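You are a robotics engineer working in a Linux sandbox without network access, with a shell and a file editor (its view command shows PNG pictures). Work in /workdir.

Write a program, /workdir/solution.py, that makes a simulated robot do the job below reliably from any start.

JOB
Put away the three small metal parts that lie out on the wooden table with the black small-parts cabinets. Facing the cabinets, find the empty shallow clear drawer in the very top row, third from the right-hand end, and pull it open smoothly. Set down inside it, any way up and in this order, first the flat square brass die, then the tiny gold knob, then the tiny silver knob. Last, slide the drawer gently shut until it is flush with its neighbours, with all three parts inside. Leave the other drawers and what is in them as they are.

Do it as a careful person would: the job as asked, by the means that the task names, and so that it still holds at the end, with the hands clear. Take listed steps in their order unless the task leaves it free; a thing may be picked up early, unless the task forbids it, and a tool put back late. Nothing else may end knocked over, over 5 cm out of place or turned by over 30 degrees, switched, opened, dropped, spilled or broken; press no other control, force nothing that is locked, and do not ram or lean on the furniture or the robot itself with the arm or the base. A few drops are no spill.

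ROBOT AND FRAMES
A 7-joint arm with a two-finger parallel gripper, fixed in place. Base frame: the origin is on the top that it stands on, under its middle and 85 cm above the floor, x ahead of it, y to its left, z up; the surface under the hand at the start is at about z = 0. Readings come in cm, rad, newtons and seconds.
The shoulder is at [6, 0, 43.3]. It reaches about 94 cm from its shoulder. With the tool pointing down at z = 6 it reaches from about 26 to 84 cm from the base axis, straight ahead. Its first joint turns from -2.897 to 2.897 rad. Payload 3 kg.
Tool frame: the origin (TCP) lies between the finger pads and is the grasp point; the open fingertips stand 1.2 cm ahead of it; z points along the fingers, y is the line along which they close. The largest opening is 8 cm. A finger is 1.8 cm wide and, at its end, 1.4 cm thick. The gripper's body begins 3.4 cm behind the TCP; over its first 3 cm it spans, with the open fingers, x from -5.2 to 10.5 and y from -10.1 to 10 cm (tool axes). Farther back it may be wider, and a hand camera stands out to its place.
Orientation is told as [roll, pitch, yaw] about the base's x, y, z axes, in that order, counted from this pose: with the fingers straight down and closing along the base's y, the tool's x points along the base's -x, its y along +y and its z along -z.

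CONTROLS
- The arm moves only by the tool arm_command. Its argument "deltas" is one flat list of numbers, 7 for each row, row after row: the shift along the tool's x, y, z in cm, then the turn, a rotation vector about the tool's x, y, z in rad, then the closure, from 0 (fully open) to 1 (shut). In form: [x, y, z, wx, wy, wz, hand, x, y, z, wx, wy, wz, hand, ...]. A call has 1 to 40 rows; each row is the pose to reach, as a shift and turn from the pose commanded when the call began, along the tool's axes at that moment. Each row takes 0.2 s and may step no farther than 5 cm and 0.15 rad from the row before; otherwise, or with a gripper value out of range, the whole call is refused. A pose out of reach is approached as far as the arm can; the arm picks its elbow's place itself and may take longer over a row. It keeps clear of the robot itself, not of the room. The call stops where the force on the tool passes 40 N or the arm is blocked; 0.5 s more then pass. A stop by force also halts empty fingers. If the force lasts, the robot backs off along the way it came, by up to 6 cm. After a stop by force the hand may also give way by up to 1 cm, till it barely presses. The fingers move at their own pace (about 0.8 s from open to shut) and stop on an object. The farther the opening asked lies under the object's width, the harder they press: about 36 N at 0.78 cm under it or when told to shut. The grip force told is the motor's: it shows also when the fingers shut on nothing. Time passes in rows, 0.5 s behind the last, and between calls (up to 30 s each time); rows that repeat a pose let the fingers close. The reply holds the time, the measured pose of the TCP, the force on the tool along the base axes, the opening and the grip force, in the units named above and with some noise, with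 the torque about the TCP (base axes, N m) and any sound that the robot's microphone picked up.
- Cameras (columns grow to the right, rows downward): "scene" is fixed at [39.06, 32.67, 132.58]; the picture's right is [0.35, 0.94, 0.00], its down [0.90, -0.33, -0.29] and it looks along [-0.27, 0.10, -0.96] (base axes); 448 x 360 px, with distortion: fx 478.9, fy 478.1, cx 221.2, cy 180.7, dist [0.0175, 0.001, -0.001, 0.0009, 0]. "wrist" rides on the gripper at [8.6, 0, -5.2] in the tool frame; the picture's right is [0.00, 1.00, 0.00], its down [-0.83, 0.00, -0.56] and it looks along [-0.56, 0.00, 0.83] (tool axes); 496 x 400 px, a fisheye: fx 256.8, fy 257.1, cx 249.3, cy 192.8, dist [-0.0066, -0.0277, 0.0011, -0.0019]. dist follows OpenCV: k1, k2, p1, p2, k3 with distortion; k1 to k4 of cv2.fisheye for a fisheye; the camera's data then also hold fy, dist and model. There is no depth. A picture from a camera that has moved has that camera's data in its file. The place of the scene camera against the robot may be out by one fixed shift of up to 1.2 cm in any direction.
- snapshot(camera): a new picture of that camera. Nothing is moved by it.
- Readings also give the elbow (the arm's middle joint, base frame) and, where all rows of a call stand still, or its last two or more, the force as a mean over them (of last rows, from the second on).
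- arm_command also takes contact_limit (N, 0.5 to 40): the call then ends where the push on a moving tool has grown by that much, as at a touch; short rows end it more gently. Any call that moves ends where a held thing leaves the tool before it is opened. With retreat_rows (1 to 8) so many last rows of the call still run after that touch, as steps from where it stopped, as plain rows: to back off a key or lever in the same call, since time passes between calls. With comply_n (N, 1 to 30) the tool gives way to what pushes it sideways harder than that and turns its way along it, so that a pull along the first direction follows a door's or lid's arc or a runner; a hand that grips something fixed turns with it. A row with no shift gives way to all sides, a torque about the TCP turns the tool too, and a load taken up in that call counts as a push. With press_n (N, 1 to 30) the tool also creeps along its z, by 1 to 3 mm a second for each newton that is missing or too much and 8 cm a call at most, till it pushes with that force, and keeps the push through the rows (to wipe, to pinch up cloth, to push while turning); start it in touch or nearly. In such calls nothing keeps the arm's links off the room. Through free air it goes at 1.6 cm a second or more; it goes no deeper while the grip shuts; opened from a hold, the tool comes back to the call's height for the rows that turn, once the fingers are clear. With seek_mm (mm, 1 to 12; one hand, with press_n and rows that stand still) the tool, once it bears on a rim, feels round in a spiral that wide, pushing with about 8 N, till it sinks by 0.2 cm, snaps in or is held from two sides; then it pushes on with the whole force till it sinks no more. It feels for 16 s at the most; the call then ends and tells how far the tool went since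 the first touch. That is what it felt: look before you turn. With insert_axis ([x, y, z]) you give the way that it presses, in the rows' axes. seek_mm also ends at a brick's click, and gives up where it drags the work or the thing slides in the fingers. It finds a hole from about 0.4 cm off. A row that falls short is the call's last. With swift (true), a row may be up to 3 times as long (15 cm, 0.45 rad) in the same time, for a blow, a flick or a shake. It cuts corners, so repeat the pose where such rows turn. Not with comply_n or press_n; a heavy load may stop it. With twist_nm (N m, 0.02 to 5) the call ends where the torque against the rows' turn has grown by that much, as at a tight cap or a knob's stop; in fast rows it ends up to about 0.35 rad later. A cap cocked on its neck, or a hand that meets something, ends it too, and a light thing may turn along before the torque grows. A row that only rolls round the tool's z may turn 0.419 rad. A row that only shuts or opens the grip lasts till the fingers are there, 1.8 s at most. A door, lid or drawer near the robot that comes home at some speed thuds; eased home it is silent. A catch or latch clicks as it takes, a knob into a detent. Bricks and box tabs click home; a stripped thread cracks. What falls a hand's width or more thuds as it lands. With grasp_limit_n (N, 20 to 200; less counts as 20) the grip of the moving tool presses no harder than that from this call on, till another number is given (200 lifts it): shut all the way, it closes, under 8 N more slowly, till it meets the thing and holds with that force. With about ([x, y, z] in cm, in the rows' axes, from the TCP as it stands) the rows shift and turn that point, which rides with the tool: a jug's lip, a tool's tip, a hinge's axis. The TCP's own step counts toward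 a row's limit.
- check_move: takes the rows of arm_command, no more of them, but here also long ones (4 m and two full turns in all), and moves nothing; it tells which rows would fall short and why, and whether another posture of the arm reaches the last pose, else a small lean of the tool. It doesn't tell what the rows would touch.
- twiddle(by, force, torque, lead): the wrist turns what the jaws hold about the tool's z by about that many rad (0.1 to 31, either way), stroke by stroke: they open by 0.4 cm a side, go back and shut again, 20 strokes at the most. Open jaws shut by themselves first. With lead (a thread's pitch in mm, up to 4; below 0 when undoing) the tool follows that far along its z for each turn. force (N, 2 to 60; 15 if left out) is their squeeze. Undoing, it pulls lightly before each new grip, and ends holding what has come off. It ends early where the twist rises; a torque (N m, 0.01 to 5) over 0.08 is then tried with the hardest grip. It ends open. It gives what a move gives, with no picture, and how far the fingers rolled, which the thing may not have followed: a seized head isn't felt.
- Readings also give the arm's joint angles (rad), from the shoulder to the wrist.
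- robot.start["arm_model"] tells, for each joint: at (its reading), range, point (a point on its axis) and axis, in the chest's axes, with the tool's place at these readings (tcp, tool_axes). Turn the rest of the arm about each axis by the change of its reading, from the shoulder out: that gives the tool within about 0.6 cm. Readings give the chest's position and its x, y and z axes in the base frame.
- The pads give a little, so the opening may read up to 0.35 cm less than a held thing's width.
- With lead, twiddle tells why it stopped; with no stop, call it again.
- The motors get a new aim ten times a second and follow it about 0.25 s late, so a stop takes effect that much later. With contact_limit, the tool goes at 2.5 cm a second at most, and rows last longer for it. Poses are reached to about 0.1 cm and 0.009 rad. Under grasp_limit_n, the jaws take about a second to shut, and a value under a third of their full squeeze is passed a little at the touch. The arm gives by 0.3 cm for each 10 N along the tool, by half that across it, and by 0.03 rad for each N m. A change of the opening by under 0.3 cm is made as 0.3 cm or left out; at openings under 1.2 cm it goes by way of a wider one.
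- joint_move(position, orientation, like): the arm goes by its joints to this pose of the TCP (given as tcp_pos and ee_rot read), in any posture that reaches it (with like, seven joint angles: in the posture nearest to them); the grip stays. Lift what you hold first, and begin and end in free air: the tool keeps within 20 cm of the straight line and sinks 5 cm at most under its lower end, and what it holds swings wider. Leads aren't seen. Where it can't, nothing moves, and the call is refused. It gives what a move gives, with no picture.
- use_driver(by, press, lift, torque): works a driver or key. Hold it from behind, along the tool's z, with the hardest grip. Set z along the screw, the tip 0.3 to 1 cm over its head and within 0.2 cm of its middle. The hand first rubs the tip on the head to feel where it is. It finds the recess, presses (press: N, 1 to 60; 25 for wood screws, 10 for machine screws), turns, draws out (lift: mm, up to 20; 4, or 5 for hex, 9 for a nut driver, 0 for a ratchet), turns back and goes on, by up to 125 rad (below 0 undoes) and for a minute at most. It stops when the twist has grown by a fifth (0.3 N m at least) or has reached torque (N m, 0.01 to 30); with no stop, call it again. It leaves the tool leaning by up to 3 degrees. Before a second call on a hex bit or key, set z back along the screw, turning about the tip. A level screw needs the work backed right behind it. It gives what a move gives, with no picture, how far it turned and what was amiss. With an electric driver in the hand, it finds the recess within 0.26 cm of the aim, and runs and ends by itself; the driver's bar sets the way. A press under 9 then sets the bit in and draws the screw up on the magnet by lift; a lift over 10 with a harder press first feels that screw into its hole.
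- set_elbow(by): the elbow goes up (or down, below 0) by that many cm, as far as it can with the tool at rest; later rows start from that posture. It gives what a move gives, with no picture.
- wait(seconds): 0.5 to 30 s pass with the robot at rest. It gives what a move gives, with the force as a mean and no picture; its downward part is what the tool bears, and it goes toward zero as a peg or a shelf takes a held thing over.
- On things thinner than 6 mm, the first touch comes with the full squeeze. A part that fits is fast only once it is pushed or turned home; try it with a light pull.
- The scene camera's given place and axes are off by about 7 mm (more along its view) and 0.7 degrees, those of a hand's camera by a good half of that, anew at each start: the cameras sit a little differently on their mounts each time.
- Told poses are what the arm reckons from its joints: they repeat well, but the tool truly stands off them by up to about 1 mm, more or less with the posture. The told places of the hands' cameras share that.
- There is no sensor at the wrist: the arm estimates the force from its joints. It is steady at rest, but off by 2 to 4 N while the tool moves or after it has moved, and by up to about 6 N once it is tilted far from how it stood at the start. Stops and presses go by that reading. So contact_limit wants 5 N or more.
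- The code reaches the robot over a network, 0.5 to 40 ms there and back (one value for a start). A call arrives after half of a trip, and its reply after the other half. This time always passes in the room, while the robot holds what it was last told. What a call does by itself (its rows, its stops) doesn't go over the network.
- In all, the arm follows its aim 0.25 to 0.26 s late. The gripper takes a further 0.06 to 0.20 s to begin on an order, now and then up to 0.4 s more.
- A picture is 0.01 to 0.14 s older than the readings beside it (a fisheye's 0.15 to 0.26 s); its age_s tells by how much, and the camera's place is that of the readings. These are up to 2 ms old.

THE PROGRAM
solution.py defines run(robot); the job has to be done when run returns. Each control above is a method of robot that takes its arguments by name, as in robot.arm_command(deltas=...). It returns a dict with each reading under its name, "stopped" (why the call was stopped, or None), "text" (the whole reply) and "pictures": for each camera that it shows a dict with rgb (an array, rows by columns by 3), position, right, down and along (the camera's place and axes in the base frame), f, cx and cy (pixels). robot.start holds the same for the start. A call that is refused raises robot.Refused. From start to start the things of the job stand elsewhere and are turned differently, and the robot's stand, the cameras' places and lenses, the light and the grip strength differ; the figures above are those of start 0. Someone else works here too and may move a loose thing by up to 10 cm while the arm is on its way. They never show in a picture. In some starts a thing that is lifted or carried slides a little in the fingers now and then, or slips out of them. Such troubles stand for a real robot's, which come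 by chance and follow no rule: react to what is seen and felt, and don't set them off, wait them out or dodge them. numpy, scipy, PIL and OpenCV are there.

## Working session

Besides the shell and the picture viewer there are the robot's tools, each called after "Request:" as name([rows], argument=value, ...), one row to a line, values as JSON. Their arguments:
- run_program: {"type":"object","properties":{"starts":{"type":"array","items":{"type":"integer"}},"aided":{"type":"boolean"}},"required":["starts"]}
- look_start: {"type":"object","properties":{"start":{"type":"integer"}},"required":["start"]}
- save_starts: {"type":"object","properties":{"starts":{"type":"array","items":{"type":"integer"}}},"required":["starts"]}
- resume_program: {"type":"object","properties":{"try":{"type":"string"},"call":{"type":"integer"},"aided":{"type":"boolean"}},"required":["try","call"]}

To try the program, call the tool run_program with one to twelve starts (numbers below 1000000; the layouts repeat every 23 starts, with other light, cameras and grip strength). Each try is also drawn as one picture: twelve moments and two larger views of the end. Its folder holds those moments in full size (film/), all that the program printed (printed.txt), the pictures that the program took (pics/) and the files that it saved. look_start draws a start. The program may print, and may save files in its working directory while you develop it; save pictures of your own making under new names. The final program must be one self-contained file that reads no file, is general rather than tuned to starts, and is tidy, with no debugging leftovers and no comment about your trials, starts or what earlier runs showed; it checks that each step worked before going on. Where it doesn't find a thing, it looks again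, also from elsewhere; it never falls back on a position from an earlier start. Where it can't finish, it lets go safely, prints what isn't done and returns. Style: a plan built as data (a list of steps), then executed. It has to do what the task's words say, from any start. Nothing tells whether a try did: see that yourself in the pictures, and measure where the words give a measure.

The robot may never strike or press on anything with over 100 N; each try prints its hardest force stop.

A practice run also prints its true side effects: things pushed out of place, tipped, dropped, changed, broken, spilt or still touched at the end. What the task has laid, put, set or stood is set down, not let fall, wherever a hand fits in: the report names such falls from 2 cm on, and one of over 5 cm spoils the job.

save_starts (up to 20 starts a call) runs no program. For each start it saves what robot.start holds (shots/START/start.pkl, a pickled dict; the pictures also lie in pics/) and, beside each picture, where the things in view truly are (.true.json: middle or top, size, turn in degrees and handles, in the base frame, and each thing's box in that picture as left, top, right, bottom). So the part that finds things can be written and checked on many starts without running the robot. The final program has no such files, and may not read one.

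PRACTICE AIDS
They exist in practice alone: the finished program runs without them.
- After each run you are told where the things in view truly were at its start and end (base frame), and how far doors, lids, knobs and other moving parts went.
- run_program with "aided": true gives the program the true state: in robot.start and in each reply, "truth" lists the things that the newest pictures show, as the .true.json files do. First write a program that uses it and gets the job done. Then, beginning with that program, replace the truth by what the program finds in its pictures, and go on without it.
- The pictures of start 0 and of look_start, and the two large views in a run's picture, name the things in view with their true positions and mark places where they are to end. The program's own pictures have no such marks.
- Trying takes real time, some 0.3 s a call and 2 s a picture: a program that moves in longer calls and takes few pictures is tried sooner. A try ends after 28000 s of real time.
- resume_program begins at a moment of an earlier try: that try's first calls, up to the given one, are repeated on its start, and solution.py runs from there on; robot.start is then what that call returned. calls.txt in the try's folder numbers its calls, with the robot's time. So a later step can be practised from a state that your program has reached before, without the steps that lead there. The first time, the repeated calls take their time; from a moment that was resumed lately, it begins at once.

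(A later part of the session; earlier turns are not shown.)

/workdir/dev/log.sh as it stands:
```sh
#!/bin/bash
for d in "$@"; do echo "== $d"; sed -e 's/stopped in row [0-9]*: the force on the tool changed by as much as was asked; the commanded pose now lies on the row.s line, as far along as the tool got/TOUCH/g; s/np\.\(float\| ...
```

View /tmp/s.png

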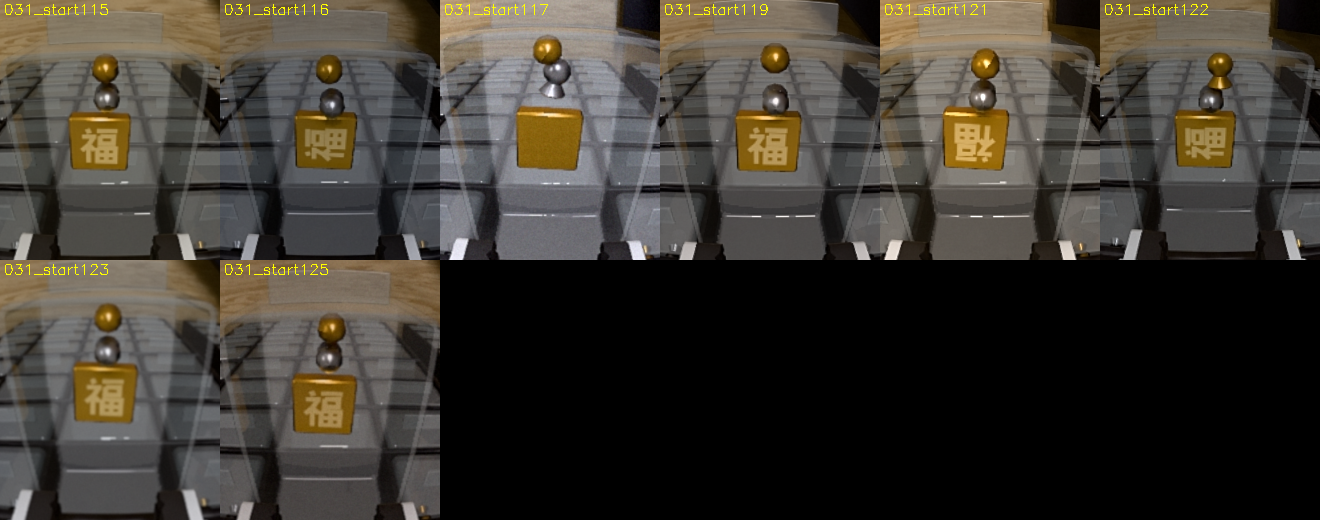

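```bash
cd /workdir && wc -l src/*.py && cat src/a_*.py src/b_*.py src/c_*.py
```

```text
  103 src/a_head.py
   92 src/b_arm.py
  230 src/c_plan.py
   92 src/d_cam.py
  118 src/e_cabinet.py
  227 src/f_parts.py
  135 src/g_grasp.py
  517 src/h_job.py
 1514 total
"""Put the brass die, the gold knob and the silver knob away in the empty top drawer.

Lengths are in cm. The cabinet frame has its origin on the table under the middle of the
drawer's front, X to the right of someone facing the cabinets, Y into them and Z up.
"""
import collections
import itertools

import cv2
import numpy as np
from scipy import ndimage
from scipy.optimize import least_squares, minimize
from scipy.sparse.csgraph import dijkstra
from scipy.spatial.transform import Rotation


class Trouble(Exception):
    """A step that could not be done."""


# ---------------------------------------------------------------- geometry

RIGHT, INWARD, UP = np.eye(3)
TOOL_DOWN = np.diag([-1.0, 1.0, -1.0])


def unit(v):
    v = np.asarray(v, float)
    return v / np.linalg.norm(v, axis=-1, keepdims=True)


def turn(rotvec):
    return Rotation.from_rotvec(rotvec).as_matrix()


def rotvec_of(matrices):
    flat = Rotation.from_matrix(matrices.reshape(-1, 3, 3)).as_rotvec()
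    return flat.reshape(matrices.shape[:-1])


def tool_axes(heading, tilt, skew=0.0):
    """Tool axes for fingers that lean by `tilt` from straight down toward `heading` (degrees).

    The hand camera is on the side of `heading`. `skew` then swings the fingers about the tool's x.
    """
    h, t, s = np.radians([heading, tilt, skew])
    return turn([0, 0, h + np.pi]) @ turn([0, t, 0]) @ TOOL_DOWN @ turn([s, 0, 0])


def box_distance(points, low, high):
    d = np.maximum(low - points, points - high)
    return np.linalg.norm(np.maximum(d, 0), axis=-1) + np.minimum(d.max(-1), 0)


def box_entry(origin, rays, low, high):
    """Distance along each ray to the box (inf for a miss) and the axis of the face it meets."""
    with np.errstate(divide="ignore", invalid="ignore"):
        a, b = (low - origin) / rays, (high - origin) / rays
    near = np.minimum(a, b)
    enter, leave = near.max(-1), np.maximum(a, b).min(-1)
    return np.where((enter < leave) & (enter > 0), enter, np.inf), near.argmax(-1)


class Frame:
    """An upright frame: its origin on the table and its turn about the vertical."""

    def __init__(self, x, y, yaw):
        self.pose = np.array([x, y, yaw], float)
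        self.origin = np.array([x, y, 0.0])
        self.axes = turn([0, 0, yaw])
        self.heading = np.degrees(yaw)

    def to_base(self, points):
        return np.asarray(points, float) @ self.axes.T + self.origin

    def to_local(self, points):
        return (np.asarray(points, float) - self.origin) @ self.axes

    def poses(self, moves):
        """Base-frame tool poses for (position, tool axes) given in this frame."""
        return [(self.to_base(position), self.axes @ axes) for position, axes in moves]

    def shifted(self, offset):
        return Frame(*self.to_base(offset)[:2], self.pose[2])


# ---------------------------------------------------------------- the furniture (cabinet frame)

CABINET_TOP = 60.05
CABINETS = np.array([[[-15.0, 0, 0], [25.0, 15.5, CABINET_TOP]],
                     [[-60.0, 0, 0], [-20.0, 15.5, CABINET_TOP]]])
TABLE = np.array([[-68.0, -43.0, -5.0], [31.8, 17.0, 0.0]])
SURROUNDINGS = np.array([[[-200, 16.0, -90], [200, 60, 250]],      # wall
                         [[34.0, -32, -90], [90, 20, 20]],         # machine beside the table
                         [[-200, -200, -90], [-76, 20, 250]]])     # shelving
BAR_DEPTH = 0.27
UPRIGHT_BARS = (-4.85, 4.85, 14.55)
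LEVEL_BARS = (52.4, 45.05, 37.8, 30.0, 22.2, 14.85, 7.5)
COLUMNS = (-9.7, 0.0, 9.7, 19.4)
ROWS = (56.2, 48.9, 41.6, 34.3, 26.2, 18.9, 11.6, 4.3)
TAB_HEIGHT, TAB_WIDTH, TAB_LENGTH = 56.5, 5.57, 1.6
DRAWER_FLOOR, DRAWER_RIM, DRAWER_HALF_WIDTH = 53.2, 59.2, 4.15
DRAWER_TRAVEL = 12.25


# ---------------------------------------------------------------- the arm (base frame)

JOINT_AXES = np.array([[0, 0, 1.0], [0, 1, 0]] * 4)[:7]
JOINT_POINTS = np.array([[6, 0, 43.3], [6, 0, 43.3], [6, 0, 74.9], [14.25, 0, 74.9],
                         [6, 0, 113.3], [6, 0, 113.3], [-2.8, 0, 113.3]])
HOME_TCP = np.array([-2.8, 0, 133.99])
JOINT_LOW = np.array([-2.862, -1.728, -2.862, 0.105, -2.862, -0.576, -3.648])
JOINT_HIGH = np.array([2.862, 1.728, 2.862, 3.037, 2.862, 3.124, 2.077])
PLATE = np.array([[-21.0, -13.5, 7.0], [14.4, 21.3, 10.0]])
POSTS = ((0, 0, 11, 0, 7), (6, 0, 8.6, 10, 24), (-16, 16.3, 3.5, 10, 200))  # x, y, radius, foot, top

# Link, centre (with all joints at zero) and radius of the balls that cover the arm and the hand.
BALLS = np.array([
    (0, 6, 0, 27, 6.5), (0, 6, -3, 35, 6.5), (0, 6, -7.5, 43.3, 6.3),
    (1, 6, 0, 43.3, 6.5), (1, 6, 7.5, 43.3, 6.3), (1, 6, 3.5, 52, 6.5), (1, 6, 0, 60, 6.3),
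    (2, 6, 0, 66, 6.3), (2, 10, 3, 71, 6.5), (2, 14.25, 5.8, 74.9, 6.3),
    (3, 14.25, -5.8, 74.9, 6.3), (3, 14.25, 0, 74.9, 6), (3, 10, -3, 79, 6.5), (3, 6, 0, 84, 6.3),
    (4, 6, 0, 90, 6.3), (4, 6, 3, 95, 5.5), (4, 6, 8, 100, 3.8), (4, 6, 9, 106, 4),
    (4, 6, 8.3, 113.3, 5.3), (4, 6, 4, 113.3, 5.2),
    (5, 6, -0.5, 113.3, 5.2), (5, 1.6, 0, 113.3, 5.5), (5, -2.8, 0, 109.5, 5.2), (5, -2.8, 0, 115, 5),
    (6, -2.8, 0, 119.5, 4.8)]
    + [(6, *(HOME_TCP + (x, y, z)), r) for x, y, z, r in (
        (0, -8, -6, 3.2), (0, -4, -6, 3.2), (0, 0, -6, 3.2), (0, 4, -6, 3.2), (0, 8, -6, 3.2),
        (0, -7, -11, 4), (0, 0, -9.5, 3.8), (0, 7, -9, 3.5), (-3.8, 0, -6.2, 2.7),
        (9.3, 0, -6.3, 2.4), (5.5, 0, -8.5, 2.2), (0, -4.7, -0.6, 2.1), (0, 4.7, -0.6, 2.1), (0, 0, 0, 2.5))])
BALL_LINK = BALLS[:, 0].astype(int)
BALL_RADIUS = BALLS[:, 4]
ARM_BALLS = np.arange(len(BALLS)) < 25


def stand_distance(points):
    """Distance to the robot's stand: its plate, the pedestal, the arm's foot and the mast."""
    x, y, z = np.moveaxis(points, -1, 0)
    return np.min([box_distance(points, *PLATE)]
                  + [np.max([np.hypot(x - px, y - py) - radius, foot - z, z - top], 0)
                     for px, py, radius, foot, top in POSTS], 0)


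def link_poses(q):
    """Rotation and shift of each link, for any stack of postures."""
    q = np.asarray(q, float)
    shape = q.shape[:-1]
    rot, shift = np.broadcast_to(np.eye(3), shape + (3, 3)), np.zeros(shape + (3,))
    rots, shifts = [], []
    for i, point in enumerate(JOINT_POINTS):
        a, b, k = (2, 0, 1) if i % 2 else (0, 1, 2)
        joint = np.zeros(shape + (3, 3))
        joint[..., a, a] = joint[..., b, b] = np.cos(q[..., i])
        joint[..., b, a] = np.sin(q[..., i])
        joint[..., a, b] = -joint[..., b, a]
        joint[..., k, k] = 1
        turned = rot @ joint
        rot, shift = turned, shift + rot @ point - turned @ point
        rots.append(rot)
        shifts.append(shift)
    return np.stack(rots, -3), np.stack(shifts, -2)


def tool_pose(q):
    rots, shifts = link_poses(q)
    return rots[..., 6, :, :] @ HOME_TCP + shifts[..., 6, :], rots[..., 6, :, :]


def ball_centres(q):
    rots, shifts = link_poses(q)
    return (rots[..., BALL_LINK, :, :] @ BALLS[:, 1:4, None])[..., 0] + shifts[..., BALL_LINK, :]


def solve_postures(position, axes, seeds, rounds=40, margin=0.03):
    """Least-change joint angles for a tool pose from each seed, and which of them reach it."""
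    q = np.array(seeds, float).reshape(-1, 7)
    low, high = JOINT_LOW + margin, JOINT_HIGH - margin
    for done in range(rounds + 1):
        rots, shifts = link_poses(q)
        tcp = rots[:, 6] @ HOME_TCP + shifts[:, 6]
        miss = np.hstack([(position - tcp) / 25, rotvec_of(axes @ rots[:, 6].transpose(0, 2, 1))])
        error = np.linalg.norm(miss, axis=1)
        if done == rounds or error.max() < 2e-4:
            break
        axis = (rots @ JOINT_AXES[..., None])[..., 0]
        point = (rots @ JOINT_POINTS[..., None])[..., 0] + shifts
        jacobian = np.concatenate([np.cross(axis, tcp[:, None] - point) / 25, axis], 2)
        free = np.ones_like(q)
        for _ in range(2):
            j = jacobian * free[..., None]
            step = (j @ np.linalg.solve(j.transpose(0, 2, 1) @ j + 2e-3 * np.eye(6), miss[..., None]))[..., 0]
            free = free * ~(((q <= low) & (step < 0)) | ((q >= high) & (step > 0)))
        step *= np.minimum(1, 0.5 / (abs(step).max(1, keepdims=True) + 1e-9))
        q = np.clip(q + step, low, high)
    return q, error < 2e-3


# ---------------------------------------------------------------- planning

JOINT_WEIGHT = np.array([1.5, 1.5, 1.2, 1.2, 0.7, 0.7, 0.5])
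LINK_GAP = BALL_LINK[None] - BALL_LINK[:, None]
SELF_PAIRS = np.nonzero((LINK_GAP >= 4) | ((BALL_LINK[:, None] == 4) & (BALL_RADIUS < 2.45)[None]))


class Planner:
    """Finds postures and joint-space routes that keep the arm off the room and off itself."""

    def __init__(self, cabinet, parts):
        self.cabinet = cabinet
        self.parts = parts
        self.drawer_out = False
        self.carrying = False
        self.margin = 4.0
        self.rng = np.random.default_rng(1)

    def boxes(self, parts_anywhere):
        boxes = [*CABINETS, *SURROUNDINGS, TABLE + [[0, 0, 0], [0, 0, 2.3 * parts_anywhere]]]
        boxes += [self.cabinet.to_local(part.centre) + [[-2] * 3, [2] * 3] for part in self.parts.values()]
        if self.drawer_out:
            boxes.append([[-4.6, -DRAWER_TRAVEL - 2, DRAWER_FLOOR - 0.6], [4.6, 0, DRAWER_RIM + 0.3]])
        return np.array(boxes)

    def clearance(self, q, with_hand=True):
        """The least gap of each posture. Without the hand, only the arm's links count."""
        centres = ball_centres(q)
        boxes = self.boxes(with_hand)
        local = self.cabinet.to_local(centres)
        gap = box_distance(local[..., None, :], boxes[:, 0], boxes[:, 1]).min(-1)
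        gap = np.minimum(gap, np.where(BALL_LINK > 2, stand_distance(centres), np.inf)) - BALL_RADIUS
        a, b = SELF_PAIRS
        own = np.linalg.norm(centres[..., a, :] - centres[..., b, :], axis=-1) - BALL_RADIUS[a] - BALL_RADIUS[b]
        if not with_hand:
            gap, own = gap[..., ARM_BALLS], own[..., ARM_BALLS[b]]
        return np.minimum(gap.min(-1), own.min(-1) + max(self.margin - 2, 0))

    def room(self, q):
        """Clearance on a journey; a carried part also has to stay over the table."""
        gap = self.clearance(q)
        if self.carrying:
            tcp = self.cabinet.to_local(tool_pose(q)[0])[..., :2]
            gap = np.minimum(gap, -0.4 * box_distance(tcp, TABLE[0, :2], TABLE[1, :2]))
        return gap

    def postures(self, poses, now, hand_gap=0.5):
        """Postures at the first pose from which the arm can glide through the others, as (cost, q)."""
        seeds = np.vstack([now, now + self.rng.normal(0, 0.5, (15, 7)),
                           self.rng.uniform(JOINT_LOW, JOINT_HIGH, (32, 7))])
        first, ok = solve_postures(*poses[0], seeds, margin=0.25)
        if ok.sum() < 4:
            first, ok = solve_postures(*poses[0], np.vstack([first, seeds]), margin=0.1)
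        first = first[ok]
        first = first[self.clearance(first) > hand_gap]
        return self.ranked(first, poses, now) if len(first) else []

    def ranked(self, first, poses, now):
        """Those of the postures from which the arm can glide through the poses, cheapest first."""
        q, gap, worst_step = first, self.clearance(first, False), np.zeros(len(first))
        slack = np.minimum(q - JOINT_LOW, JOINT_HIGH - q).min(1)
        for begin, end in zip(poses, poses[1:]):
            for pose in poses_between(begin, end, 2.0, 0.12):
                following, ok = solve_postures(*pose, q, rounds=8)
                worst_step = np.maximum(worst_step, abs(following - q).max(1))
                q = following
                gap = np.where(ok, np.minimum(gap, self.clearance(q, False)), -1)
                slack = np.minimum(slack, np.minimum(q - JOINT_LOW, JOINT_HIGH - q).min(1))
        swivel = abs(np.sin(first[:, 1]) * np.sin(first[:, 2]))  # the arm does not keep to an elbow far aside
        cost = (0.35 * np.linalg.norm((first - now) * JOINT_WEIGHT, axis=1) + 2 * worst_step
                + 4 * np.maximum(swivel - 0.4, 0) + 0.4 * np.maximum(4 - gap, 0) + 6 * np.maximum(0.25 - slack, 0))
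        good = (gap > 0.5) & (slack > 0.05) & (worst_step < 0.35)
        return sorted(zip(cost[good], first[good]), key=lambda item: item[0])

    def route(self, start, goal):
        """Postures to pass on the way to the goal, or None. The margin tapers toward tight ends."""
        ends = np.array([start, goal])
        end_gaps = self.room(ends) - 0.3

        def safe(q):
            away = np.linalg.norm((q[:, None] - ends) * JOINT_WEIGHT, axis=2)
            return self.room(q) >= np.minimum(self.margin, (end_gaps + 4 * away).min(1))

        def passable(a, b):
            return safe(np.linspace(a, b, int(np.linalg.norm((b - a) * JOINT_WEIGHT) / 0.05) + 2)).all()

        if passable(start, goal):
            return [goal]
        for spread in (0.25, 0.5, 0.9):
            nodes = start + self.rng.random((600, 1)) * (goal - start) + self.rng.normal(0, spread, (600, 7))
            nodes = np.clip(nodes, JOINT_LOW + 0.15, JOINT_HIGH - 0.15)
            nodes = np.vstack([ends, nodes[safe(nodes)][:120]])
            length = np.linalg.norm((nodes[:, None] - nodes) * JOINT_WEIGHT, axis=2)
            length = length ** 1.3 + 0.3
            known = set()
            for _ in range(250):
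                total, before = dijkstra(length, indices=0, return_predecessors=True)
                if np.isinf(total[1]):
                    break
                path = [1]
                while path[0]:
                    path.insert(0, before[path[0]])
                for a, b in zip(path, path[1:]):
                    if (a, b) not in known and not passable(nodes[a], nodes[b]):
                        length[a, b] = length[b, a] = np.inf
                        break
                    known.add((a, b))
                else:
                    route = [start]
                    while len(path) > 1:
                        far = next(i for i in range(len(path) - 1, 0, -1)
                                   if i == 1 or passable(route[-1], nodes[path[i]]))
                        path = path[far:]
                        route.append(nodes[path[0]])
                    return route[1:]
        return None


def poses_between(begin, end, step, angle):
    (p0, r0), (p1, r1) = begin, end
    rotvec = rotvec_of(r0.T @ r1)
    count = int(max(np.linalg.norm(p1 - p0) / step, np.linalg.norm(rotvec) / angle)) + 1
    return [(p0 + t * (p1 - p0), r0 @ turn(t * rotvec)) for t in np.arange(1, count + 1) / count]


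# ---------------------------------------------------------------- moving

class Arm:
    """The robot's controls in terms of base-frame poses, with the latest readings."""

    def __init__(self, robot):
        self.robot = robot
        self.planner = None
        self.note(robot.start)
        self.closure = float(np.clip(1 - self.width / 8, 0, 1))

    def note(self, reply):
        self.position = np.array(reply["tcp_pos"], float)
        self.axes = Rotation.from_euler("xyz", reply["ee_rot"]).as_matrix() @ TOOL_DOWN
        self.q = np.array(reply["joint angles"], float)
        self.width = reply["width"]
        self.force = np.array(reply["ft_force"], float)
        self.stopped = reply.get("stopped")

    def rest(self, seconds=0.5):
        self.note(self.robot.wait(seconds=seconds))

    def dropped(self):
        """Whether the fingers have been told to grip and have shut on nothing."""
        if self.closure == 1 and self.stopped:
            self.rest(1.0)
        return self.closure == 1 and self.width < 0.4

    def stands_at(self, position, axes):
        return np.linalg.norm(self.position - position) < 0.7 and np.linalg.norm(rotvec_of(self.axes.T @ axes)) < 0.03

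    def snapshot(self, camera="wrist"):
        self.rest()
        return self.robot.snapshot(camera=camera)["pictures"][camera]

    def glide(self, position, axes=None, speed=6.0, eased=False, **options):
        """Move the tool in a straight line at `speed` cm/s. Tells whether it arrived."""
        axes = self.axes if axes is None else axes
        shift, rotvec = (position - self.position) @ self.axes, rotvec_of(self.axes.T @ axes)
        rows = max(np.linalg.norm(shift) / (0.2 * speed), np.linalg.norm(rotvec) / 0.07) * (1.5 if eased else 1)
        count = min(int(rows) + 1, 40)
        share = np.arange(1, count + 1) / count
        if eased:
            share = share ** 2 * (3 - 2 * share)
        deltas = np.c_[share[:, None] * np.r_[shift, rotvec], np.full(count, self.closure)]
        self.note(self.robot.arm_command(deltas=deltas.ravel().tolist(), **options))
        return not self.stopped and np.linalg.norm(self.position - position) < 0.4

    def set_fingers(self, opening, **options):
        self.closure = float(np.clip(1 - opening / 8, 0, 1))
        self.note(self.robot.arm_command(deltas=([0.0] * 6 + [self.closure]) * 2, **options))

    def hop(self, q):
        position, axes = tool_pose(q)
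        angles = Rotation.from_matrix(axes @ TOOL_DOWN).as_euler("xyz")
        try:
            self.note(self.robot.joint_move(position=position.tolist(), orientation=angles.tolist(),
                                            like=q.tolist()))
        except self.robot.Refused as why:
            print("refused", why)  # DEBUG
            return False
        if abs(self.q - q).max() > 0.1: print("mismatch", q, self.q - q)  # DEBUG
        open("hops.txt", "a").write(" ".join(str(round(v, 3)) for v in (*q, *self.q)) + "\n")  # DEBUG
        return not self.stopped and abs(self.q - q).max() < 0.15

    def travel(self, goal):
        """Go to a posture through free air, in short joint moves. Tells whether it arrived."""
        self.planner.carrying = self.closure == 1
        for _ in range(3):
            route = self.planner.route(self.q, goal)
            if route is None:
                return False
            hops = [q for a, b in zip([self.q] + route, route)
                    for q in np.linspace(a, b, int(abs((b - a) * JOINT_WEIGHT).max() / 0.8) + 2)[1:]]
            for q in hops:
                arrived = self.hop(q)
                if self.dropped():
                    return False
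                if not arrived:
                    break
            else:
                return True
        return False

    def take_up(self, options, hand_gap=0.5):
        """Go to the first pose of the cheapest feasible option, each being (cost, poses, tag).

        Returns that option's poses and tag, or None if none can be reached.
        """
        choices = []
        for extra, poses, tag in sorted(options, key=lambda option: option[0]):
            if choices and extra + 0.5 > choices[0][0]:
                break
            choices += [(extra + cost, q, poses, tag)
                        for cost, q in self.planner.postures(poses, self.q, hand_gap)[:3]]
            choices.sort(key=lambda choice: choice[0])
        for _, q, poses, tag in choices[:6]:
            arrived = self.travel(q)
            if self.dropped():
                break
            if arrived or self.stands_at(*poses[0]) and self.planner.ranked(self.q[None], poses, self.q):
                return poses, tag
        return None
```

```bash
cd /workdir && ls src dev && cat dev/mk.sh dev/short.sh && cat src/h_job.py
```

```text
dev:
base.py
cam.py
cls.py
cls2.py
cls3.py
data.py
dbg.py
drawer.py
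e1.py
e2.py
e3.py
e4.py
e5.py
e6.py
e7.py
e8.py
e9.py
ed.py
fit1.py
fit2.py
fp.py
handm.py
kin.py
lib.py
log.sh
lying.py
mk.sh
parts.pkl
reg.py
sheet.py
short.sh
show.py
x.sh
x_survey.py
xbase.py

src:
a_head.py
b_arm.py
c_plan.py
d_cam.py
e_cabinet.py
f_parts.py
g_grasp.py
h_job.py
#!/bin/bash
# debug build: prints go to log.txt
cd /workdir
( cat src/*.py; cat dev/dbg.py ) > solution.py
python3 -m py_compile solution.py
#!/bin/bash
/workdir/dev/log.sh "$@" | grep -v "^refit\|^feel\|^tab\|^pulled\|^seen\|^carried\|^  at\|^     \|heard: click\|^changed F" | sed 's/Grasp(heading=//; s/skew=0, reach=0.5//; s/, view=//; s/angle=//; s/score=//; s/the commanded pose is now the measured one//; s/  */ /g' | cut -c1-120


# ---------------------------------------------------------------- the job

# Places of the hand camera in the cabinet frame: eye, target, and what may be at the picture's top.
FRONT_VIEWS = [((14, -22, 55), (5, 0, 42), (UP, UP - RIGHT)),
               ((14, -24, 40), (4, 0, 34), (-RIGHT, RIGHT, UP - RIGHT))]
TABLE_VIEWS = [((12, -17, 38), (9, -7, 8), (-RIGHT, -RIGHT - INWARD, INWARD)),
               ((8, -27, 36), (6, -25, 0), (-INWARD, -INWARD - RIGHT, RIGHT - INWARD)),
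               ((20, -32, 30), (11, -30, 0), (-RIGHT, -RIGHT - INWARD, INWARD - RIGHT))]
SPARE_VIEWS = [((14, -38, 34), (14, -32, 0), (INWARD, RIGHT, INWARD - RIGHT)),
               ((-6, -30, 30), (-14, -28, 0), (-RIGHT, INWARD, -INWARD)),
               ((-16, -16, 34), (-24, -12, 0), (-RIGHT, -INWARD, INWARD))]
STRADDLE = 6.8              # opening of the fingers round the drawer's tab
FREE_DEPTH = 11.4           # how far out from the cabinet things pass behind the open drawer's front
DRAWER_SPOTS = {"die": 5.3, "gold": 10.5, "silver": 8.5}
NAMES = {"die": "brass die", "gold": "gold knob", "silver": "silver knob"}

# A part in the hand: the grasp and the TCP's height with which it rests on the table, its middle in
# the tool's axes, and from where to where it reaches along the tool's x.
Hold = collections.namedtuple("Hold", "part grasp height offset span")


class Job:
    def __init__(self, robot):
        self.robot = robot
        self.arm = Arm(robot)
        self.cabinet = None
        self.mount = np.zeros(6)
        self.shots = []         # hand pictures that show the drawers' fronts
        self.overviews = []     # views of the whole table
        self.seen = {}          # the parts on the table, as they were last seen
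        self.clues = {}         # where to look first for a part that is not in `seen`
        self.mirages = []       # places where a part seemed to lie but none was
        self.handled = set()    # the parts that have been touched, and so may lie any way up
        self.stowed = []
        self.held = None
        self.inspection = None  # the posture for looking into the drawer
        self.contents = None    # how the drawer's floor last looked from there

    # ----- looking

    def use_frame(self, cabinet):
        self.cabinet = self.arm.planner.cabinet = cabinet

    def look_from(self, eye, target, tops):
        """A hand picture and the posture that it was taken in, or None if the place is out of reach."""
        frame = self.cabinet
        options = [(0.4 * i, [viewpoint(frame.to_base(eye), frame.to_base(target), frame.axes @ top)], None)
                   for i, top in enumerate(tops)]
        if self.arm.take_up(options, self.arm.planner.margin):
            return self.arm.snapshot(), self.arm.q
        return None

    def table_view(self, shot, q):
        return TableView(Picture(shot, self.mount), q, self.cabinet)

    def refit(self):
        cabinet, mount, agreeing = locate_exactly(self.cabinet, self.shots, self.mount)
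        print("refit", cabinet.pose, mount, agreeing)  # DEBUG
        if agreeing >= 40:
            self.use_frame(cabinet)
            self.mount = mount
        return agreeing >= 40

    def find_cabinets(self):
        arm = self.arm
        views = [(Picture(self.robot.start["pictures"][camera]), arm.q) for camera in ("scene", "wrist")]
        for swing in (0.7, -1.4, None):
            cabinet, gain = locate_roughly(views)
            if gain > 0.15:
                break
            if swing is None:
                raise Trouble("the cabinets are not in sight")
            arm.glide(arm.position + 3 * UP, turn(swing * UP) @ arm.axes, contact_limit=10)
            views = [(Picture(arm.snapshot(camera)), arm.q) for camera in ("scene", "wrist")]
        arm.planner = Planner(cabinet, self.seen)
        self.use_frame(cabinet)
        arm.set_fingers(8)
        for place in FRONT_VIEWS:
            look = self.look_from(*place)
            if look:
                self.shots.append(look[0])
                views.append((Picture(look[0]), look[1]))
                self.use_frame(locate_roughly(views[1:])[0])
                arm.planner.margin = 2.5
        if not self.shots:
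            raise Trouble("the cabinets' front cannot be looked at")

    def survey(self):
        """Look the table over; the same pictures fix the cabinets' place and the camera's mount."""
        looks = []
        for count, place in enumerate(TABLE_VIEWS + SPARE_VIEWS, 1):
            look = self.look_from(*place)
            if look:
                looks.append(look)
                self.shots.append(look[0])
            if count >= len(TABLE_VIEWS) and looks and self.refit():
                break
        else:
            raise Trouble("the grid of drawers is not recognised")
        self.overviews = [self.table_view(*look) for look in looks]
        for kind in NAMES:
            self.record(self.seek(self.overviews, kind, 0.3))
        print("seen", self.seen)  # DEBUG

    def record(self, part):
        if part:
            self.seen[part.kind] = part
        return part

    def seek(self, views, kind, least, earlier=None, ignored=()):
        """A part's pose in these views, away from the other parts that could be mistaken for it."""
        taken = [(part.centre, 3.3 if other == "die" else 2.6 if kind == "die" else 1.4)
                 for other, part in self.seen.items() if other not in (kind, "silver")]
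        return spot(views, kind, least, [*taken, *ignored], kind in self.handled, earlier)

    def peek(self, point, heading):
        """A place from which the hand camera sees a point under the stand's rim."""
        ahead = turn(np.radians(heading) * UP)[:, 0]
        eye, target = self.cabinet.to_local([point - 24 * ahead + 18.5 * UP, point - 13 * ahead])
        return eye, target, [ahead @ self.cabinet.axes]

    def lookouts(self, clue):
        """Places to seek a part from, beginning with a close look at the clue."""
        under_stand = [self.peek(np.array([x, y, 0]), heading)
                       for x, y, heading in ((9, 12, 180), (10, -5, 180), (2, -10, 90), (2, 17, 270))]
        places = TABLE_VIEWS[1:] + under_stand + SPARE_VIEWS + TABLE_VIEWS[:1]
        if clue is None:
            return places
        clue = clue * (1, 1, 0)
        depths = [PLATE[1, 0] - clue[0], clue[1] - PLATE[0, 1], PLATE[1, 1] - clue[1]]
        if min(depths) > -4:
            return [self.peek(clue, RIM_HEADINGS[np.argmin(depths)])] + places
        x, y, _ = target = self.cabinet.to_local(clue)
        return [((x, min(y, -14), 28), target, (-RIGHT, -INWARD, INWARD))] + places

    def locate(self, kind):
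        """A part's pose on the table. One that has not been seen is sought from one place after another."""
        if kind in self.seen:
            return self.seen[kind]
        if kind != "die" and not self.stowed:
            self.locate("die")  # or a corner of it might be taken for a knob
        self.arm.set_fingers(8)
        views = []
        for place in self.lookouts(self.clues.pop(kind, None)):
            look = self.look_from(*place)
            if look:
                views.append(self.table_view(*look))
                if self.record(self.seek(views[-1:], kind, 0.35, ignored=self.mirages)):
                    print("found", len(views), self.seen[kind])  # DEBUG
                    return self.seen[kind]
        if not views or not self.record(self.seek(views, kind, 0.15)):
            raise Trouble("the %s is nowhere in sight" % NAMES[kind])
        print("found faintly", self.seen[kind])  # DEBUG
        return self.seen[kind]

    def look_again(self, kind):
        self.clues[kind] = self.seen.pop(kind).centre
        return self.locate(kind)

    def look_closely(self, expected):
        """See how a part lies just before it is taken, and whether another has come to lie beside it."""
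        view = self.table_view(self.arm.snapshot(), self.arm.q)
        self.clues[expected.kind] = self.seen.pop(expected.kind).centre
        others = list(self.seen.values())
        part = self.record(self.seek([view], expected.kind, 0.3, expected))
        if part is None:
            self.mirages.append((expected.centre, 1.2))
            return None
        for other in others:
            other = self.seek([view], other.kind, 0.45, other)
            if other and np.linalg.norm(other.centre - part.centre) < 10:
                print("beside", other)  # DEBUG
                self.record(other)
        return part

    def drawer_gained(self):
        """Look into the drawer, and tell whether it shows something that it did not show last time."""
        arm, before = self.arm, self.contents
        arm.set_fingers(max(arm.width, 4))
        if self.inspection is None or not arm.travel(self.inspection):
            ways = [((0, -4.9, 63.5), tool_axes(270, 0)), ((0, -4.9, 66), tool_axes(270, 15)),
                    ((4, -6, 64), tool_axes(180, 15))]
            if not arm.take_up([(2 * i, self.cabinet.poses([way]), None) for i, way in enumerate(ways)]):
                raise Trouble("the drawer cannot be looked into")
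            self.inspection = arm.q
        self.contents = drawer_floor(Picture(arm.snapshot(), self.mount), self.cabinet)
        print("changed", before is not None and changed_area(before, self.contents))  # DEBUG
        return before is not None and changed_area(before, self.contents) > 0.3

    # ----- the drawer

    def front_pose(self, pitch, out):
        """The fingertips astride the tab and touching the front of a drawer that stands `out` cm out."""
        angle = np.radians(pitch)
        reach = FINGER_TIP * np.cos(angle) + FINGER_HALF * np.sin(angle)
        height = TAB_HEIGHT + 0.6 * np.sin(angle)
        return self.cabinet.poses([((0, -reach - out, height), tool_axes(90, 90 - pitch))])[0]

    def face_drawer(self, begin, end):
        """Stand before the drawer's front so that it can be slid from `begin` to `end`. Gives the pitch."""
        options = []
        for pitch in (20, 30, 45, 55):
            (first, axes), (last, _) = self.front_pose(pitch, begin), self.front_pose(pitch, end)
            poses = [(p, axes) for p in (first - 6.5 * axes[:, 2], first, last, last - 6.5 * axes[:, 2])]
            options.append((0.015 * abs(pitch - 20), poses, pitch))
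        reached = self.arm.take_up(options)
        if not reached:
            raise Trouble("the drawer is out of reach")
        return reached[1]

    def feel_front(self, pitch):
        """Creep on until the drawer's front stops the fingertips. Gives how far out it stands."""
        arm = self.arm
        for _ in range(3):
            arm.glide(*self.front_pose(pitch, -0.7), speed=0.4, contact_limit=7)
            out = (self.front_pose(pitch, 0)[0] - arm.position) @ self.cabinet.axes[:, 1]
            print("feel", out, arm.stopped, arm.force)  # DEBUG
            if arm.stopped and out < 0.45:
                break
        return out

    def open_drawer(self):
        arm = self.arm
        if arm.planner.drawer_out:
            self.shut_drawer()
        arm.set_fingers(8)
        pitch = self.face_drawer(0, DRAWER_TRAVEL)
        self.shots.append(arm.snapshot())
        self.refit()
        arm.closure = 1 - STRADDLE / 8
        arm.glide(*self.front_pose(pitch, 2.4))
        if not arm.glide(*self.front_pose(pitch, 0.55), speed=2, contact_limit=8):
            raise Trouble("the fingers do not fit round the drawer's tab")
        out = self.feel_front(pitch)
        if abs(out) > 0.6:
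            raise Trouble("the drawer's front is not where it was seen")
        self.use_frame(self.cabinet.shifted(-out * INWARD))
        arm.glide(*self.front_pose(pitch, 0.2), speed=1)
        before = arm.position
        arm.set_fingers(0, grasp_limit_n=40)
        print("tab", arm.width, arm.force @ self.cabinet.axes, self.cabinet.to_local(arm.position))  # DEBUG
        if abs(arm.width - TAB_WIDTH) > 0.45:
            raise Trouble("the drawer's tab is not in the grip")
        # The grip has drawn the hand to the tab's true middle; the aim follows, so as not to pull askew.
        sideways = self.cabinet.axes[:, 0]
        arm.glide(arm.position + (arm.position - before) @ sideways * sideways)
        self.use_frame(self.cabinet.shifted(self.cabinet.to_local(arm.position) * RIGHT))
        arm.planner.drawer_out = True
        pulled = arm.glide(*self.front_pose(pitch, DRAWER_TRAVEL + 0.2), speed=3.5, eased=True)
        print("pulled", arm.width, arm.force @ self.cabinet.axes, self.cabinet.to_local(arm.position))  # DEBUG
        if not pulled or abs(arm.width - TAB_WIDTH) > 0.45:
            raise Trouble("the drawer did not come out")
        arm.set_fingers(STRADDLE)
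        arm.glide(arm.position - 6.5 * arm.axes[:, 2], eased=True)
        self.drawer_gained()

    def shut_drawer(self):
        arm = self.arm
        arm.set_fingers(STRADDLE)
        pitch = self.face_drawer(DRAWER_TRAVEL, 0)
        arm.glide(*self.front_pose(pitch, DRAWER_TRAVEL + 2.4))
        arm.glide(*self.front_pose(pitch, DRAWER_TRAVEL + 0.3), speed=2, contact_limit=10)
        if not arm.glide(*self.front_pose(pitch, 0.9), speed=3, eased=True) and arm.stopped:
            raise Trouble("the drawer is stuck")
        out = self.feel_front(pitch)
        arm.glide(*self.front_pose(pitch, max(out, 0) + 2.2), speed=3)
        arm.glide(arm.position - 7 * arm.axes[:, 2])
        if out > 0.2:
            raise Trouble("the drawer stands out by %.1f cm" % out)
        arm.planner.drawer_out = False

    # ----- taking parts up and setting them down

    def options_for(self, part, grasps, least_gap=0.3):
        others = [other for other in self.seen.values() if other.kind != part.kind]
        return grasp_options(part, grasps, self.cabinet, others, least_gap)

    def pick_up(self, kind, grasps_for):
        """Go to the part, look at it closely and lift it. Tells whether it is in the hand."""
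        arm = self.arm
        arm.set_fingers(8)
        for _ in range(4):
            expected = self.seen[kind]
            reached = arm.take_up(self.options_for(expected, grasps_for(expected)))
            if not reached:
                return False
            part, grasp = self.look_closely(expected), reached[1]
            print("close", grasp, part)  # DEBUG
            if part is None:
                return False
            if abs(part.centre[2] - expected.centre[2]) > 0.1:
                continue
            twist = 0 if part.angle is None else (part.angle - expected.angle + 45) % 90 - 45
            if kind == "die" or grasp.tilt < LOW_TILT:
                grasp = grasp._replace(heading=grasp.heading + twist)
            if (np.linalg.norm(part.centre - expected.centre) < 1.3 and abs(twist) < 12
                    and self.options_for(part, [(0, grasp)], 0.24)):
                break
        else:
            return False
        sweep = part.centre * (1, 1, 0) + np.outer([-3.5, -2.9, 2.9, 3.5], tool_axes(grasp.heading, 0)[:, 1])
        look, passing, (position, axes) = grasp_poses(part, grasp, 0.25 if part.view.bare(sweep) else 0.45)
        self.clues[kind] = self.seen.pop(kind).centre
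        self.handled.add(kind)
        arm.closure = 1 - APPROACH_OPENING[kind] / 8
        arm.glide(*passing, eased=True)
        if arm.glide(position, axes, speed=2, contact_limit=8):
            arm.set_fingers(0, grasp_limit_n=200)
        print("grip", arm.width, arm.stopped, arm.position, position)  # DEBUG
        (low, high), width = HELD_WIDTH[kind], arm.width
        if low < width < high and arm.closure == 1:
            across = (np.vstack(solids(part, arm.position)) - arm.position) @ arm.axes[:, 0]
            self.held = Hold(part, grasp, arm.position[2], (part.centre - arm.position) @ arm.axes,
                             np.array([across.min(), across.max()]))
        else:
            self.mirages += [(part.centre, 1.2)] * (width < 0.4)
            arm.set_fingers(APPROACH_OPENING[kind])
        arm.glide(*passing, speed=4, eased=True)
        arm.glide(*look, eased=True)
        print("lift", arm.width, arm.stopped)  # DEBUG
        if self.holding() and arm.width < width - 0.08:  # it is working its way out of the fingers
            self.put_on_table()
        return self.holding()

    def holding(self):
        """Whether the part that was taken is still in the hand."""
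        if self.held and self.arm.dropped():
            print("dropped at", self.arm.position)  # DEBUG
            self.clues[self.held.part.kind] = self.arm.position
            self.held = None
        return self.held is not None

    def lower(self, position, axes):
        """Take the held part down until it bears on something. A touch high up is tried again."""
        arm = self.arm
        arm.glide(position + 2.5 * UP, axes, speed=2.5, contact_limit=7)
        for _ in range(2):
            if self.holding() and arm.position[2] > position[2] + 1.2:
                arm.glide(position, axes, speed=0.8, contact_limit=6)
        print("lowered", arm.position - position, arm.width, arm.stopped)  # DEBUG

    def release(self, opening):
        self.arm.set_fingers(opening)
        self.held = None

    def put_on_table(self):
        """Set the held part down on a free place in the open, the way that its hold tells."""
        arm, held = self.arm, self.held
        axes = tool_axes(0, held.grasp.tilt, held.grasp.skew)
        position = -axes @ held.offset * (1, 1, 0) + held.height * UP
        moves = [(position + lift * UP, axes) for lift in (6, 0)]
        places = self.cabinet.to_base(list(itertools.product(range(-40, 24, 4), range(-30, -15, 4), [0])))
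        places = [place for place in places if 30 < np.linalg.norm(place) < 60
                  and all(np.linalg.norm(place - part.centre) > 9 for part in self.seen.values())
                  and all(view.bare(place + np.c_[4 * circle(8), np.zeros(8)]) for view in self.overviews)]
        places.sort(key=lambda place: np.linalg.norm(place - arm.position))
        options = []
        for (rank, place), heading in itertools.product(enumerate(places[:12:2]), np.arange(8) * np.pi / 4):
            poses = Frame(*place[:2], heading).poses(moves)
            if path_gap(poses, 6, self.cabinet, self.seen.values()) > 1:
                twist = np.linalg.norm(rotvec_of(arm.axes.T @ poses[0][1]))
                options.append((0.4 * rank + 0.5 * twist, poses, place))
        reached = arm.take_up(options)
        if not self.holding():
            return
        if not reached:
            raise Trouble("there is no free place on the table for the %s" % NAMES[held.part.kind])
        (above, down), self.clues[held.part.kind] = reached
        self.lower(*down)
        self.release(APPROACH_OPENING[held.part.kind])
        arm.glide(*above, eased=True)

    def move_aside(self, kind, grasps_for):
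        if self.pick_up(kind, grasps_for):
            self.put_on_table()

    # ----- parts under the robot's stand

    def make_rake(self):
        """Take the die so that it sticks out past the fingertips; for that it is first stood on its edge."""
        for _ in range(5):
            if on_edge(self.locate("die")):
                if self.pick_up("die", rake_grasps):
                    self.held = self.held._replace(grasp=Grasp(0, 60), height=3.3)
                    return True
            elif self.pick_up("die", low_grasps):
                tilt = self.held.grasp.tilt - 90
                height = DIE_HALF + 0.05 - (tool_axes(0, tilt) @ self.held.offset)[2]
                self.held = self.held._replace(grasp=Grasp(0, tilt), height=height)
                self.put_on_table()
            elif "die" in self.seen:
                self.move_aside("die", usual_grasps)
        return False

    def rake_out(self, kind, press):
        arm, knob = self.arm, self.seen[kind]
        if not self.make_rake():
            return
        others = [part for part in self.seen.values() if part is not knob]
        reached = arm.take_up(rake_options(knob, press, self.cabinet, others))
        print("rake", reached and reached[0][3])  # DEBUG
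        if reached and self.holding():
            self.handled.add(kind)
            for pose, speed in zip(reached[0][1:], (6, 2, 0.6, 2.5, 4, 6)):
                arm.glide(*pose, speed=speed)
                print("  at", arm.position, pose[0], arm.force)  # DEBUG
        if self.holding():
            self.put_on_table()

    def within_reach(self, part):
        return bool(self.options_for(part, usual_grasps(part)))

    def bring_out(self, kind):
        """See to it that a part can be gripped from above: move it into the open, or its neighbours away."""
        pinches = shifts = strokes = 0
        while not (self.within_reach(self.locate(kind)) or self.within_reach(self.look_again(kind))):
            part = self.seen[kind]
            neighbours = [other for other in self.seen.values() if other is not part
                          and np.linalg.norm(other.centre - part.centre) < 9 and self.within_reach(other)]
            if pinches < 3 and self.options_for(part, low_grasps(part)):
                pinches += 1
                self.move_aside(kind, low_grasps)
            elif shifts < 3 and neighbours:
                shifts += 1
                self.move_aside(neighbours[0].kind, usual_grasps)
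            elif strokes < 4 and kind != "die" and not self.stowed and rake_options(part, 0, self.cabinet, []):
                strokes += 1
                self.rake_out(kind, 0.08 * strokes - 0.04)
            else:
                raise Trouble("the %s lies out of the hand's reach" % NAMES[kind])

    # ----- into the drawer

    def drop_off_options(self):
        """Poses above and in the drawer. The die lies across it, and the fingers close along it."""
        kind, span = self.held.part.kind, self.held.span
        depth = DRAWER_SPOTS[kind]
        if kind == "die":
            ways = [(0, (0, -depth, 56.4), tool_axes(180, 0, -4)), (0.2, (0, -depth, 56.4), tool_axes(0, 0, 4))]
        else:
            ways = [(cost, (0, -min(depth - out.mean(), FREE_DEPTH - max(*out, FINGER_HALF)), height),
                     tool_axes(heading, 0))
                    for cost, heading, height, out in ((0, 270, 55.8, span), (0.8, 90, 56.1, -span))]
        return [(cost, self.cabinet.poses([(place + 9 * UP, axes), (place, axes)]), None)
                for cost, place, axes in ways]

    def put_in_drawer(self):
        """Carry the held part to the drawer and set it down there."""
        arm = self.arm
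        reached = arm.take_up(self.drop_off_options())
        print("carried", arm.width, arm.stopped)  # DEBUG
        if not self.holding():
            return
        if not reached:
            raise Trouble("there is no way to carry the %s to the drawer" % NAMES[self.held.part.kind])
        above, down = reached[0]
        self.lower(*down)
        if not self.holding() or arm.position[2] < down[0][2] + 1.9:
            self.release(max(arm.width + 0.7, 2.1))
        arm.glide(*above, eased=True)
        if self.holding():
            self.put_on_table()

    def put_away(self, kind):
        for _ in range(6):
            self.bring_out(kind)
            if self.pick_up(kind, usual_grasps):
                self.put_in_drawer()
                if self.drawer_gained():
                    self.stowed.append(kind)
                    return
        raise Trouble("the %s could not be got into the drawer" % NAMES[kind])

    def let_go(self):
        """Leave the hand empty and clear of whatever it was at."""
        arm = self.arm
        try:
            if self.holding():
                self.put_on_table()
            elif arm.planner:
                arm.set_fingers(min(arm.width + 1.2, 8))
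                arm.glide(arm.position - 6 * arm.axes[:, 2], contact_limit=10)
        except (Trouble, self.robot.Refused) as trouble:
            print("The hand could not be freed: %s." % trouble)


Step = collections.namedtuple("Step", "name action arguments tries")

PLAN = [
    Step("find the cabinets", Job.find_cabinets, (), 1),
    Step("look the table over", Job.survey, (), 2),
    Step("make sure that the gold knob is within reach", Job.bring_out, ("gold",), 2),
    Step("make sure that the silver knob is within reach", Job.bring_out, ("silver",), 2),
    Step("pull the drawer open", Job.open_drawer, (), 3),
    Step("put the brass die into the drawer", Job.put_away, ("die",), 2),
    Step("put the gold knob into the drawer", Job.put_away, ("gold",), 2),
    Step("put the silver knob into the drawer", Job.put_away, ("silver",), 2),
    Step("slide the drawer shut", Job.shut_drawer, (), 3),
]


def run(robot):
    job = Job(robot)
    for done, step in enumerate(PLAN):
        for _ in range(step.tries):
            try:
                step.action(job, *step.arguments)
                break
            except (Trouble, robot.Refused) as trouble:
                print("Could not %s: %s." % (step.name, trouble))
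                job.let_go()
        else:
            print("Not done: %s." % "; ".join(left.name for left in PLAN[done:]))
            return
    print("The three parts are in the drawer, and it is shut.")
```

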